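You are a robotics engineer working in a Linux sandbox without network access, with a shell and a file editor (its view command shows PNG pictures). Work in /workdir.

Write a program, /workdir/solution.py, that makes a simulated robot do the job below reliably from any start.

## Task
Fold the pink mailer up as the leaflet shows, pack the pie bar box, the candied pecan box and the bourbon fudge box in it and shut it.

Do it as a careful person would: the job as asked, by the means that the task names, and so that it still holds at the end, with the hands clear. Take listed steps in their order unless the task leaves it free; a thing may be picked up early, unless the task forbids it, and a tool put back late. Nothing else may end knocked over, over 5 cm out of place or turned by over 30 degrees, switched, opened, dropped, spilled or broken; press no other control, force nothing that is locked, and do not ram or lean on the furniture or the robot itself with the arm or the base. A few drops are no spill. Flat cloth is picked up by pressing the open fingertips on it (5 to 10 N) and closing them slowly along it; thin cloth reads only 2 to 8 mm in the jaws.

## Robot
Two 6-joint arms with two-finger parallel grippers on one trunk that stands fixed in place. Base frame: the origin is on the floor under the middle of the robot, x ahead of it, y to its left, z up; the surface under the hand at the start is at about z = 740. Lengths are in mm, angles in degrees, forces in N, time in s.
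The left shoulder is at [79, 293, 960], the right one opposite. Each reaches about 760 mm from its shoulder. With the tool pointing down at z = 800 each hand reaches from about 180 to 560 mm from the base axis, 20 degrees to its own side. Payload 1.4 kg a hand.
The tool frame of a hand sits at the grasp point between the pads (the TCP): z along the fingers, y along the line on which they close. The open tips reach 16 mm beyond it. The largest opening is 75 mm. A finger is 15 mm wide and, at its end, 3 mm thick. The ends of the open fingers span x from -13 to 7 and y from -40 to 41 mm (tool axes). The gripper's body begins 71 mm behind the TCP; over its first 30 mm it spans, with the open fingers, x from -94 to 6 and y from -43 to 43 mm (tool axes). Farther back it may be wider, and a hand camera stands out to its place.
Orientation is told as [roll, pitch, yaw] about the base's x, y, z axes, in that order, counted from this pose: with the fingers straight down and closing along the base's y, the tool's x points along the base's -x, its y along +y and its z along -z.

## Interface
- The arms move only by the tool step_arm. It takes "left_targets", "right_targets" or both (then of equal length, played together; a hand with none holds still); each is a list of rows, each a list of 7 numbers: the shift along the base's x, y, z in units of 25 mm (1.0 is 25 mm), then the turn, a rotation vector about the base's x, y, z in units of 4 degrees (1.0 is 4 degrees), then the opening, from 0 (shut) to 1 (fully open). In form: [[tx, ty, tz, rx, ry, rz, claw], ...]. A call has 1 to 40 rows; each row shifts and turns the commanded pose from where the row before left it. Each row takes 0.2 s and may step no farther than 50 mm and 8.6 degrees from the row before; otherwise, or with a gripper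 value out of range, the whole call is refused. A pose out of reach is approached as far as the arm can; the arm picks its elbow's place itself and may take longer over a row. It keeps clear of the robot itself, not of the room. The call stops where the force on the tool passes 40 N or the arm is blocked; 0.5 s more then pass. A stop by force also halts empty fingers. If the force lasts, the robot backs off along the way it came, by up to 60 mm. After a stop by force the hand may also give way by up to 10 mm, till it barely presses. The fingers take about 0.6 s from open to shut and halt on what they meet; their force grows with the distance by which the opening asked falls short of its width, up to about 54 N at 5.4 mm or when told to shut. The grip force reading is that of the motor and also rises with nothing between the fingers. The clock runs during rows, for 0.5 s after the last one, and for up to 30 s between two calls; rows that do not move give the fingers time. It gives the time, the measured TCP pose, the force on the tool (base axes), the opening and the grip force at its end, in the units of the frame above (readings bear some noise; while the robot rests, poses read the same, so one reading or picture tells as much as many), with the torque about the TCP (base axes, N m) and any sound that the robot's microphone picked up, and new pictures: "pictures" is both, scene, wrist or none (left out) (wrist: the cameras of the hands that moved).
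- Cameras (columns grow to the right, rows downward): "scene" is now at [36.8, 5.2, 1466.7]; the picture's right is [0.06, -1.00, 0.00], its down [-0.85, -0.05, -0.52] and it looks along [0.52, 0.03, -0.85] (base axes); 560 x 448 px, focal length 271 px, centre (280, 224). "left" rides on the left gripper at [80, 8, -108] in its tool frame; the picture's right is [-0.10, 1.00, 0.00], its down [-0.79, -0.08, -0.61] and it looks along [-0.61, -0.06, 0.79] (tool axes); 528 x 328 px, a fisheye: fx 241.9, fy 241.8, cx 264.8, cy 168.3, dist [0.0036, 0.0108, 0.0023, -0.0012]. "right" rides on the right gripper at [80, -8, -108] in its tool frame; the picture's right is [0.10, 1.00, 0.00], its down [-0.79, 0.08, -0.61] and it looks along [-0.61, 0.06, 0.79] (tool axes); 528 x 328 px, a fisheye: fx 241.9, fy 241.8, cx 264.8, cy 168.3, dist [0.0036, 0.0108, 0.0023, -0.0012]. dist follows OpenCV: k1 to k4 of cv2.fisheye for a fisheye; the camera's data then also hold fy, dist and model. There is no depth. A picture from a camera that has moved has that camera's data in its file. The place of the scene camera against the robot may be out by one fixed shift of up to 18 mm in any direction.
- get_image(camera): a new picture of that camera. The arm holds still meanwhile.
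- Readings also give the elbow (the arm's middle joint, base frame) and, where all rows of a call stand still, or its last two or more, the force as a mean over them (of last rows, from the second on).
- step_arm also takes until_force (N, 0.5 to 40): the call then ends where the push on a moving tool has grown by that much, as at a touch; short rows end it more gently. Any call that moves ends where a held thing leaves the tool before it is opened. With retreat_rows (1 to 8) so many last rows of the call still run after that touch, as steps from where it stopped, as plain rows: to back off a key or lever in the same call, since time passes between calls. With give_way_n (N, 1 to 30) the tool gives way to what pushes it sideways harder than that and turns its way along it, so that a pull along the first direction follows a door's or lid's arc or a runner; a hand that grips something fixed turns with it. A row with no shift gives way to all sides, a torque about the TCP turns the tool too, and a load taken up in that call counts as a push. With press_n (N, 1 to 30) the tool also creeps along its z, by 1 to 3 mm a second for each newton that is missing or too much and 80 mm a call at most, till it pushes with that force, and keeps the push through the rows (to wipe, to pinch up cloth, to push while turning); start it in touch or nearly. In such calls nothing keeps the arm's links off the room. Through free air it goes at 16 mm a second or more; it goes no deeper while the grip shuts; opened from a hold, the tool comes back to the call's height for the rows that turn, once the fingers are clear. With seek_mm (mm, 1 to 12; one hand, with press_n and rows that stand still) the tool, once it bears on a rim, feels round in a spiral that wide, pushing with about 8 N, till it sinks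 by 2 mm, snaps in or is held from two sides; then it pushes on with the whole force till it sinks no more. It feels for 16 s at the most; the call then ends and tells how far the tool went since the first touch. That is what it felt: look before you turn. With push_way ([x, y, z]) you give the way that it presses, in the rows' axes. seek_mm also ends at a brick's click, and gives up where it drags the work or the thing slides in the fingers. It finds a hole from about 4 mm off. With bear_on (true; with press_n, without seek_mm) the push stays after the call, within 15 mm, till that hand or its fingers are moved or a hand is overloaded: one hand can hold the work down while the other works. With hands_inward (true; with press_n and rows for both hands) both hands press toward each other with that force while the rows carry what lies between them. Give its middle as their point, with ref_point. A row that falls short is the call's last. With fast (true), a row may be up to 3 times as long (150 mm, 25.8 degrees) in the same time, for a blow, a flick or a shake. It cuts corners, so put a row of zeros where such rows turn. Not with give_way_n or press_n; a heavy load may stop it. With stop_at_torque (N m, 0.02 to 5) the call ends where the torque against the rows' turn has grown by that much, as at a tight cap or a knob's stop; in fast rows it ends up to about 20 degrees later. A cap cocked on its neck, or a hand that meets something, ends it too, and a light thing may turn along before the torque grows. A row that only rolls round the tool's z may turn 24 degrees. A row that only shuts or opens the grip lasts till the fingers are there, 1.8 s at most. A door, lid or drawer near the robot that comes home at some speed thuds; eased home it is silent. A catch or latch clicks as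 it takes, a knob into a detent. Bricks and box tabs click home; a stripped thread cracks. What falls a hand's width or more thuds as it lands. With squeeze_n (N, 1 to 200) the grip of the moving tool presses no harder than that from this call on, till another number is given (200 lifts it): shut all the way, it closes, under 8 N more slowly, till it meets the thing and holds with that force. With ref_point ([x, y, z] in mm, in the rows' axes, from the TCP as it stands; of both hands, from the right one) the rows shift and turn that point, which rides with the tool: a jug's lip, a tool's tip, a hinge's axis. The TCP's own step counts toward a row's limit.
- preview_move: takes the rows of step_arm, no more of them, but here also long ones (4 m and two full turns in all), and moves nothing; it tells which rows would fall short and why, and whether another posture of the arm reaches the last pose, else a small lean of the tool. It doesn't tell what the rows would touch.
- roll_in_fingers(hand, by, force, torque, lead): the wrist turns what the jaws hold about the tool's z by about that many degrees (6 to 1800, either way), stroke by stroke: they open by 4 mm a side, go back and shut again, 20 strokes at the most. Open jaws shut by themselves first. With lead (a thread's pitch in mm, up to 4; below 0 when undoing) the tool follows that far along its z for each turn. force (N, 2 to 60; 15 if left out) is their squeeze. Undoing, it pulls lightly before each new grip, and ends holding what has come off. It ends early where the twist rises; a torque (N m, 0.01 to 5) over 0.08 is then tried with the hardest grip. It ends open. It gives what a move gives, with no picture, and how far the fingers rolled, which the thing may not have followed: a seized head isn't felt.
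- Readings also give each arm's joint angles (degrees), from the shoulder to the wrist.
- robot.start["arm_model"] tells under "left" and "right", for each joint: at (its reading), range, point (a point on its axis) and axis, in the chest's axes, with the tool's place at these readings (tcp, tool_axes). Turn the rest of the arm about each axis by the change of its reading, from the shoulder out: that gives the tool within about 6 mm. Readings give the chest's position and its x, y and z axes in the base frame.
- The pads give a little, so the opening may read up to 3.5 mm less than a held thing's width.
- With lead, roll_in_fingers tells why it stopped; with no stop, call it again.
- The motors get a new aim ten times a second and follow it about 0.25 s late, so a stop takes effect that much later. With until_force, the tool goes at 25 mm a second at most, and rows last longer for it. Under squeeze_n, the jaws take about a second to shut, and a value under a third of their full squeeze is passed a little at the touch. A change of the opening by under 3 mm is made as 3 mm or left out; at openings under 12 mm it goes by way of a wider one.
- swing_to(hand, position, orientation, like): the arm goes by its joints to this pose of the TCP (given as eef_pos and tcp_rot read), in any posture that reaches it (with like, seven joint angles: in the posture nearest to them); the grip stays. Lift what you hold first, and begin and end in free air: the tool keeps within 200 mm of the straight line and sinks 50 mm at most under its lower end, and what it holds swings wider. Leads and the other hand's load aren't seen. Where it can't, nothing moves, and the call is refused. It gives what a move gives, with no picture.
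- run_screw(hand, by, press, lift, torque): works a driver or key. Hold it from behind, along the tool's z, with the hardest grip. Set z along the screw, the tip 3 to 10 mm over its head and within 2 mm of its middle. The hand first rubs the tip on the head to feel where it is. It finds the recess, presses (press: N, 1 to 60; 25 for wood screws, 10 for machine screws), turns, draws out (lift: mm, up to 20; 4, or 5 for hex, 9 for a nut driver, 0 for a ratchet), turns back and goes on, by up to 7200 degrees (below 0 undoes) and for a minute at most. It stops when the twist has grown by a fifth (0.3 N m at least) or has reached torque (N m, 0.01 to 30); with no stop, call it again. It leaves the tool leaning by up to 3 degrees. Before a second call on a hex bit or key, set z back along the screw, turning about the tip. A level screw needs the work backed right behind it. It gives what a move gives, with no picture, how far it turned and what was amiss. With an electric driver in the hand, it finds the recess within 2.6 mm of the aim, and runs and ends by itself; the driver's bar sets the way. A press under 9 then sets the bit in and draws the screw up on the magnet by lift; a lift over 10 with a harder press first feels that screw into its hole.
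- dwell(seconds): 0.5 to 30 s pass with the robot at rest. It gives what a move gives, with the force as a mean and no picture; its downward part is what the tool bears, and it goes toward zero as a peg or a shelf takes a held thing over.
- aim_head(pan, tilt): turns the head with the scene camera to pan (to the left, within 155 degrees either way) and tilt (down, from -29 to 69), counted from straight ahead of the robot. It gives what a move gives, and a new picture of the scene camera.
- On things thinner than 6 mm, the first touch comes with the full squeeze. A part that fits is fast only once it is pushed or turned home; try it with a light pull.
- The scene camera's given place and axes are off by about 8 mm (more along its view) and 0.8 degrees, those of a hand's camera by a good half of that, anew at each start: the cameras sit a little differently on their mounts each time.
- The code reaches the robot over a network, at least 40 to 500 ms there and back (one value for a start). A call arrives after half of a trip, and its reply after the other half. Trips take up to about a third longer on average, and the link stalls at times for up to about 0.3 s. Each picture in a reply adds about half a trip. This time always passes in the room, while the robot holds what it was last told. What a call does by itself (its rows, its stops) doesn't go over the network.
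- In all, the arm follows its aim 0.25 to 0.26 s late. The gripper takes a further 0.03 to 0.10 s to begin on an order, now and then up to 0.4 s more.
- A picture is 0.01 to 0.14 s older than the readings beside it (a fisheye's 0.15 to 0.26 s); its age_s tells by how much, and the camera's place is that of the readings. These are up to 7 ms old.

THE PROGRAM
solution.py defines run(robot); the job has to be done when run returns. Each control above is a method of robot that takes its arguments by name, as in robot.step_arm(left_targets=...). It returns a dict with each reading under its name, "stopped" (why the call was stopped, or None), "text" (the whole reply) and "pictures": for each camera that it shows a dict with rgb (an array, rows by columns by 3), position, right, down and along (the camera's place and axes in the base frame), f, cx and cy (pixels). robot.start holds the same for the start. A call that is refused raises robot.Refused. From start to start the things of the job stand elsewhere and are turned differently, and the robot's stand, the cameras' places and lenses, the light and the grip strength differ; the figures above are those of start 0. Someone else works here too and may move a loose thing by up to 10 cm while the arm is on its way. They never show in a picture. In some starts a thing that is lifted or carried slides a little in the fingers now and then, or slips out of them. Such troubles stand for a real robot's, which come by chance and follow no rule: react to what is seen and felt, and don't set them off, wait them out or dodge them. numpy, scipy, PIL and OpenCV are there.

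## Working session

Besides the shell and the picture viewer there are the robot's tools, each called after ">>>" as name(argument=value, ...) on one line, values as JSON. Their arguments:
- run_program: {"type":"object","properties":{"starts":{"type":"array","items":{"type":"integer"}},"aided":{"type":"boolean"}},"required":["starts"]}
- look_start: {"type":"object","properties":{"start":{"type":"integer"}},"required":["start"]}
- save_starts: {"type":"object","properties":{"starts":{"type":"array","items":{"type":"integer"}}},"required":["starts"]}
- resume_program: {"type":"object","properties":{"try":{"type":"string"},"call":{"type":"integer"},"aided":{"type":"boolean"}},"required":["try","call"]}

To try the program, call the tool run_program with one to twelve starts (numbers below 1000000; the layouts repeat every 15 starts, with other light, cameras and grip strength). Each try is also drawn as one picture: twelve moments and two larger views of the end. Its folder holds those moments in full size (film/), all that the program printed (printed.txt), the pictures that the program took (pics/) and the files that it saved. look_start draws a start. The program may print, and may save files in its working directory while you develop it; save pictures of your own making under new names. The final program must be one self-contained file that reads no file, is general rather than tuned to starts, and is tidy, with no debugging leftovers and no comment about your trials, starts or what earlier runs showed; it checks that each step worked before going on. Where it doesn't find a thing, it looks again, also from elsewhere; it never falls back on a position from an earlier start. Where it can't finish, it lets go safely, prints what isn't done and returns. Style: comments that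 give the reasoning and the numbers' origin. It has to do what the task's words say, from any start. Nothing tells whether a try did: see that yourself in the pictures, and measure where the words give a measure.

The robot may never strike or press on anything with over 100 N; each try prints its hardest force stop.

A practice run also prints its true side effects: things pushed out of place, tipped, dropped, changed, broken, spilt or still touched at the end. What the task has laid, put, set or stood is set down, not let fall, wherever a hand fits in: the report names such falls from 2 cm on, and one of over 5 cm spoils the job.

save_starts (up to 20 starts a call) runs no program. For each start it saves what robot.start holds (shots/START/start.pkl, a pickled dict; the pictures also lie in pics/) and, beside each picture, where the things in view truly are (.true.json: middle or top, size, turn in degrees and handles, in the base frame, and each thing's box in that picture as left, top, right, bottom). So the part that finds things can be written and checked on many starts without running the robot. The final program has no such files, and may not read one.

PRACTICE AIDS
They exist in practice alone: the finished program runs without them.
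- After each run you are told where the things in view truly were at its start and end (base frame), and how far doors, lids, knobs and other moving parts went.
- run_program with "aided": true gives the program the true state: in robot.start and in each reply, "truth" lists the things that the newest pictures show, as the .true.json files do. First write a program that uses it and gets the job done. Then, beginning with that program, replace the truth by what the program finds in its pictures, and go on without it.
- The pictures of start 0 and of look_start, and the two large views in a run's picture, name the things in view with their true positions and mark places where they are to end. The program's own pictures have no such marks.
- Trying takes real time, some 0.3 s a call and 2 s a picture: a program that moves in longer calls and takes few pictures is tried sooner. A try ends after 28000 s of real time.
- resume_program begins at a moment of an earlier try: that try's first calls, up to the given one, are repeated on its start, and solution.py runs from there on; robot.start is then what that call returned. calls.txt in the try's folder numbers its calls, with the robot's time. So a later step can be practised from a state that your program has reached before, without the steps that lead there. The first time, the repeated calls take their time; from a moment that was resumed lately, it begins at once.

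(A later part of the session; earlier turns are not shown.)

```bash
cd /workdir && ls . dev && cat mk
```

```text
.:
bak
dev
m.py
mk
pics
runs
shots
solution.py
st.py
start0
tmp

dev:
ana.py
core.py
dry.py
e1.py
e10.py
e11.py
e12.py
e13.py
e14.py
e15.py
e16.py
e17.py
e18.py
e19.py
e2.py
e20.py
e21.py
e22.py
e23.py
e24.py
e25.py
e26.py
e27.py
e28.py
e29.py
e3.py
e30.py
e31.py
e32.py
e33.py
e34.py
e35.py
e36.py
e37.py
e38.py
e4.py
e5.py
e6.py
e7.py
e8.py
e9.py
fit0.py
kin.py
lib0.py
ops.py
res.py
see.py
srch.py
#!/bin/bash
# mk eN START [RUN CALL]
cd /workdir; f=$1; shift; cat dev/core.py dev/ops.py dev/$f.py > solution.py
[ -n "$3" ] && python3 dev/res.py $2 $3 >> solution.py
python3 dev/dry.py "$@" 2>&1 | grep -vE '^[0-9]+ ' | cut -c1-240
```

```bash
cd /workdir && cat dev/core.py
```

```text
import numpy as np, cv2, pickle
from scipy.spatial.transform import Rotation as Rot
np.set_printoptions(precision=1, suppress=True, linewidth=200)
def V(*a): return np.array(a, float)
def unit(v): return np.asarray(v, float) / np.linalg.norm(v)
def rv(v): return cv2.Rodrigues(np.radians(np.asarray(v, float)))[0]
def torv(R): return np.degrees(Rot.from_matrix(R).as_rotvec())
def cos(a): return np.cos(np.radians(a))
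def sin(a): return np.sin(np.radians(a))
R0 = np.diag([-1., 1., -1.]); UP = V(0, 0, 1)
def rpy(r, p, y): return Rot.from_euler('xyz', [r, p, y], degrees=True).as_matrix() @ R0
def torpy(R): return Rot.from_matrix(R @ R0).as_euler('xyz', degrees=True)
SIDE = {'left': 1, 'right': -1}; HAND = {1: 'left', -1: 'right'}
TIP = V(1, 0, 16); TABLE = 740.; CARD = 2.6
KQ = V(300, 350, 400, 13, 15, 9)

def _panels():
    P = {'base': (None, None, None, [(-64, -103), (64, -103), (64, 103), (-64, 103)]),
         'fw': ('base', (-64, 0), (-1, 0), [(-64, -100), (-64, 100), (-127, 100), (-127, 12), (-119, 7), (-117, 0), (-119, -7), (-127, -12), (-127, -100)]),
         'bw': ('base', (64, 0), (1, 0), [(64, -100), (127, -100), (127, 100), (64, 100)]),
         'lid': ('bw', (127, 0), (1, 0), [(127, -93), (251, -93), (251, 93), (127, 93)]),
         'tuck': ('lid', (251, 0), (1, 0), [(251, -87), (290, -87), (303, -78), (308, -62), (308, 62), (303, 78), (290, 87), (251, 87)])}
    for s, n in ((1, 'L'), (-1, 'R')):
        m = lambda pts: [(x, s * y) for x, y in pts]
        ear = [(66, 100), (125, 100), (122.5, 133), (110, 158.4), (66, 158.4)]
        P[n + 'fe'] = ('fw', (0, s * 100), (0, s), m([(-x, y) for x, y in ear]))
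        P[n + 'be'] = ('bw', (0, s * 100), (0, s), m(ear))
        P[n + 'wing'] = ('lid', (0, s * 92), (0, s), m([(128, 92), (246.5, 92), (226, 145.5), (190, 146), (175, 142), (155, 130), (137.5, 113.5)]))
        P[n + 'out'] = ('base', (0, s * 103), (0, s), m([(-64, 103), (64, 103), (64, 166), (-64, 166)]))
        P[n + 'top'] = (n + 'out', (0, s * 166), (0, s), m([(-62, 166), (62, 166), (62, 173), (-62, 173)]))
        P[n + 'in'] = (n + 'top', (0, s * 173), (0, s), m([(-61, 173), (61, 173), (59.5, 233.5), (-59.5, 233.5)]))
    return P
PANELS = _panels()
class Box:
    def __init__(s, x=0, y=0, yaw=0):
        s.pose = V(x, y, yaw); s.ang = {k: 0. for k in PANELS if k != 'base'}
    @property
    def Z(s): return rv([0, 0, s.pose[2]])
    def W(s, *p): return V(s.pose[0], s.pose[1], TABLE) + s.Z @ V(*p).reshape(3)
    def local(s, p): return s.Z.T @ (p - s.W(0, 0, 0))
    def frames(s, ang=None):
        ang = {**s.ang, **(ang or {})}; T = {}
        for k, (par, h, d, _) in PANELS.items():
            if par is None: T[k] = (np.eye(3), V(0, 0, CARD / 2)); continue
            R, t = T[par]; Q = rv(V(d[1], -d[0], 0) * ang[k]); h = V(*h, 0)
            T[k] = (R @ Q, t + R @ (h - Q @ h))
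        return T
    def at(s, k, x, y, z=0., **ang):
        R, t = s.frames(ang)[k]; return R @ V(x, y, z) + t

class Arm:
    def __init__(s, start, h):
        m = start['arm_model'][h]; use = [i for i, r in enumerate(m['range']) if r[1] > r[0]]
        s.use = use
        C = np.array(start['chest axes'], float).T; o = np.array(start['chest position'], float)
        s.q0 = np.array(m['at'])[use]; s.lim = np.array(m['range'])[use]
        s.pt = np.array(m['point'])[use] @ C.T + o
        s.ax = np.array(m['axis'])[use] @ C.T; s.ax /= np.linalg.norm(s.ax, axis=1, keepdims=True)
        s.p0 = C @ m['tcp'] + o; s.R0 = Rot.from_matrix(C @ np.array(m['tool_axes']).T).as_matrix()
    def fk(s, q):
        R = np.eye(3); t = np.zeros(3); pts = []; axs = []
        for a, p, d in zip(s.ax, s.pt, np.radians(q - s.q0)):
            pts.append(R @ p + t); axs.append(R @ a)
            Q = cv2.Rodrigues(a * d)[0]
            t = t + R @ (p - Q @ p); R = R @ Q
        return R @ s.p0 + t, R @ s.R0, np.array(pts), np.array(axs)
    def ik(s, p, R, q):
        q = np.array(q, float)
        for _ in range(40):
            pp, RR, pts, axs = s.fk(q)
            e = np.r_[p - pp, 200 * cv2.Rodrigues(R @ RR.T)[0].ravel()]
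            if np.linalg.norm(e) < .05: break
            J = np.vstack([np.cross(axs, pp - pts).T, 200 * axs.T])
            d = np.degrees(np.linalg.solve(J.T @ J + 25 * np.eye(6), J.T @ e))
            q = np.clip(q + d * min(1, 20 / abs(d).max()), s.lim[:, 0], s.lim[:, 1])
        return q, np.linalg.norm(e)

class Way:
    """tip point p (base frame), tool axes R, opening w (mm), finger f (0: between), force F on the work"""
    def __init__(s, p, R, w=0., f=0, F=(0, 0, 0), ang=None):
        s.p = np.array(p, float); s.R = R; s.w = w; s.f = f; s.F = np.array(F, float); s.ang = ang or {}; s.c = np.zeros(3)
    def tcp(s): return s.p - s.R @ (TIP + V(0, s.f * s.w / 2, 0))
    def but(s, d=(0, 0, 0), **kw):
        o = Way(s.p + d, s.R, s.w, s.f, s.F); o.c = s.c; o.__dict__.update(kw); o.F = np.array(o.F, float); return o

SHORT = {'lid': 'lid', 'tuck flap': 'tuck', 'front wall': 'fw', 'back wall': 'bw'}
for sd in ('left', 'right'):
    for a, b_ in (('inner wall', 'in'), ('wall top', 'top'), ('outer wall', 'out'), ('lid wing', 'wing'), ('back ear', 'be'), ('front ear', 'fe')): SHORT[sd + ' ' + a] = sd[0].upper() + b_
RESUME = None
class Halt(Exception): pass
class Bot:
    def __init__(s, robot):
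        s.robot = robot; s.r = robot.start; s.log = []; s.n = 0; s.T = {}; s.last = {}; s.clicks = 0; s.box = Box(); s.nom = 0; s.dry = type(robot).__name__ == 'Fake'
        s.arm = {h: Arm(robot.start, h) for h in SIDE}
        s.cmd = {h: [s.pos(h), s.rot(h), float(np.clip(s.r[h + '_width'], 0, 75))] for h in SIDE}
        s.note(s.r, True)
        if RESUME:
            s.n = RESUME['n']
            if not s.dry: s.cmd = {h: [V(*c[0]), np.array(c[1]), c[2]] for h, c in RESUME['cmd'].items()}
            s.box.ang.update(RESUME['ang']); s.box.pose = V(*RESUME['pose']); s.T.update(RESUME['T'])
        if s.dry: robot.bot = s
    def note(s, r, first=False):
        if s.dry and not first: return
        for t in r.get('truth', []):
            s.T[t['name']] = t
            if t['name'] == 'pink mailer' and t['tilt'] < 8: s.box.pose = V(*t['centre'][:2], (t['yaw'] + 270) % 360 - 180)
            if 'now' in t: s.box.ang[SHORT[t['name'][12:]]] = t['now']
    def expect(s, pose=None, **ang):
        if s.dry:
            s.box.ang.update(ang)
            if pose is not None: s.box.pose = V(*pose)
    def pos(s, h): return np.array(s.r[h + '_eef_pos'], float)
    def rot(s, h): return rpy(*s.r[h + '_tcp_rot'])
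    def F(s, h): return np.array(s.r[h + '_ft_force'], float)
    def q(s, h): return np.array(s.r[h + '_joint angles'], float)[s.arm[h].use]
    def tip(s, h, f=0): return s.pos(h) + s.rot(h) @ (TIP + V(0, f * s.r[h + '_width'] / 2, 0))
    def here(s, h): return Way(s.tip(h), s.rot(h), s.cmd[h][2])
    def way(s, p, R, w=0., f=0, F=(0, 0, 0), **ang):
        return Way(s.box.W(p), rv([0, 0, s.box.pose[2] - s.nom]) @ R, w, f, s.box.Z @ V(*F), ang)
    def tr(s):
        o = ''
        for t in s.r.get('truth', []):
            if t['name'] == 'pink mailer': o += f"M{t['centre'][0]:.0f},{t['centre'][1]:.0f},{t['yaw']+90:.0f}" + (f",t{t['tilt']}" if t['tilt'] else '') + ' '
        return o + ' '.join(sorted(f"{SHORT[t['name'][12:]]}={t['now']:.0f}" for t in s.r.get('truth', []) if 'now' in t and abs(t['now']) > 1.5))
    def show(s, tag, hands):
        o = f"{s.n} {tag} "
        f = lambda v: ','.join(f'{x:.0f}' for x in v)
        if not s.dry:
            for h in hands: o += f"{h[0]}[{f(s.box.local(s.tip(h)))}]F[{f(s.F(h))}] "
            o += s.tr()
        print(o, *[l[:130] for l in s.r['text'].split('\n') if ' hand' in l or 'sound' in l or 'heard' in l or 'click' in l])
    def command(s, h, w, q):
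        A = s.arm[h]; p, R = w.tcp(), w.R
        if not w.F.any() or s.dry: return p, R, q
        q, e = A.ik(p, R, q)
        p1, R1, pts, axs = A.fk(q)
        tau = np.cross(axs, (w.p + R @ w.c - pts) / 1000) @ w.F
        p2, R2, _, _ = A.fk(q + np.degrees(tau / KQ))
        return p + p2 - p1, R2 @ R1.T @ R, q
    def go(s, tag='', step=25, ang=6, hold=0, quiet=False, may_stop=False, **kw):
        tg = {h: (t if isinstance(t, list) else [t]) for h in SIDE if (t := kw.pop(h, None)) is not None}
        kw = {a: v for a, v in kw.items() if v is not None}; s.tag = tag
        seg = []; s.last.update({h: t[-1] for h, t in tg.items()})
        angs = []; rows = {h: [] for h in tg}; q = {h: s.q(h) for h in tg}
        for k in range(max(len(t) for t in tg.values())):
            N = 1; d = {}
            for h, ts in tg.items():
                w = ts[min(k, len(ts) - 1)]
                p, R, q[h] = s.command(h, w, q[h])
                d[h] = (p - s.cmd[h][0], torv(R @ s.cmd[h][1].T), s.cmd[h][2], w.w)
                N = max(N, int(np.ceil(np.linalg.norm(d[h][0]) / step)), int(np.ceil(np.linalg.norm(d[h][1]) / ang)))
                s.cmd[h] = [p, R, w.w]
            new = {n: v for ts in tg.values() for n, v in ts[min(k, len(ts) - 1)].ang.items()}; old = {**s.box.ang, **(angs[-1] if angs else {})}
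            angs += [{**old, **{n: old[n] + (v - old[n]) * (i + 1) / N for n, v in new.items()}} for i in range(N)]
            seg += [k] * N
            for h, (a, b, g0, g) in d.items():
                rows[h] += [list(map(float, np.r_[a / N / 25, b / N / 4, np.clip((g0 + (g - g0) * (i + 1) / N) / 75, 0, 1)])) for i in range(N)]
        for h in rows: rows[h] += [[0, 0, 0, 0, 0, 0, float(s.cmd[h][2] / 75)]] * hold
        N = len(rows[h])
        for k in range(0, N, 40):
            kk = dict(kw)
            if s.dry: kk['angs'] = angs[k:k + 40]
            if k + 40 < N: kk.pop('pictures', None)
            s.r = s.robot.step_arm(**{h + '_targets': v[k:k + 40] for h, v in rows.items()}, **kk); s.n += 1
            s.clicks += s.r['text'].count('click')
            if s.r['stopped'] or 'out of reach' in s.r['text']: break
        s.note(s.r)
        bad = s.r['stopped'] or 'out of reach' in s.r['text']
        if bad or not quiet: s.show(tag, tg)
        if bad:
            for h in (SIDE if s.r['stopped'] else tg): s.cmd[h][:2] = s.pos(h), s.rot(h)
        s.keep(s.r, tag)
        if 'held thing' in (s.r['stopped'] or ''):
            k = seg[min(len(seg) - 1, k + int(s.r['stopped'].split('row ')[1].split()[0]) - 1)]
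            rest = {h: t[min(k, len(t) - 1):] for h, t in tg.items()}
            return s.go(tag, step, ang, hold, quiet, may_stop, **{**s.last, **rest}, **kw)
        if bad and not may_stop: raise Halt(tag)
        return not bad
    def pic(s, cam, tag=''):
        r = s.robot.get_image(camera=cam); s.n += 1; s.keep(r, tag); s.note(r); return r
    def keep(s, r, tag):
        d = dict(r); d['n'] = s.n; d['tag'] = tag; d['cmd'] = {h: list(c) for h, c in s.cmd.items()}; s.log.append(d)
    def save(s):
        if not s.dry: pickle.dump(s.log, open('log.pkl', 'wb'))

def run(robot):
    b = Bot(robot)
    try: job(b)
    except Halt as e: print('HALT', e)
    finally: b.save()
```

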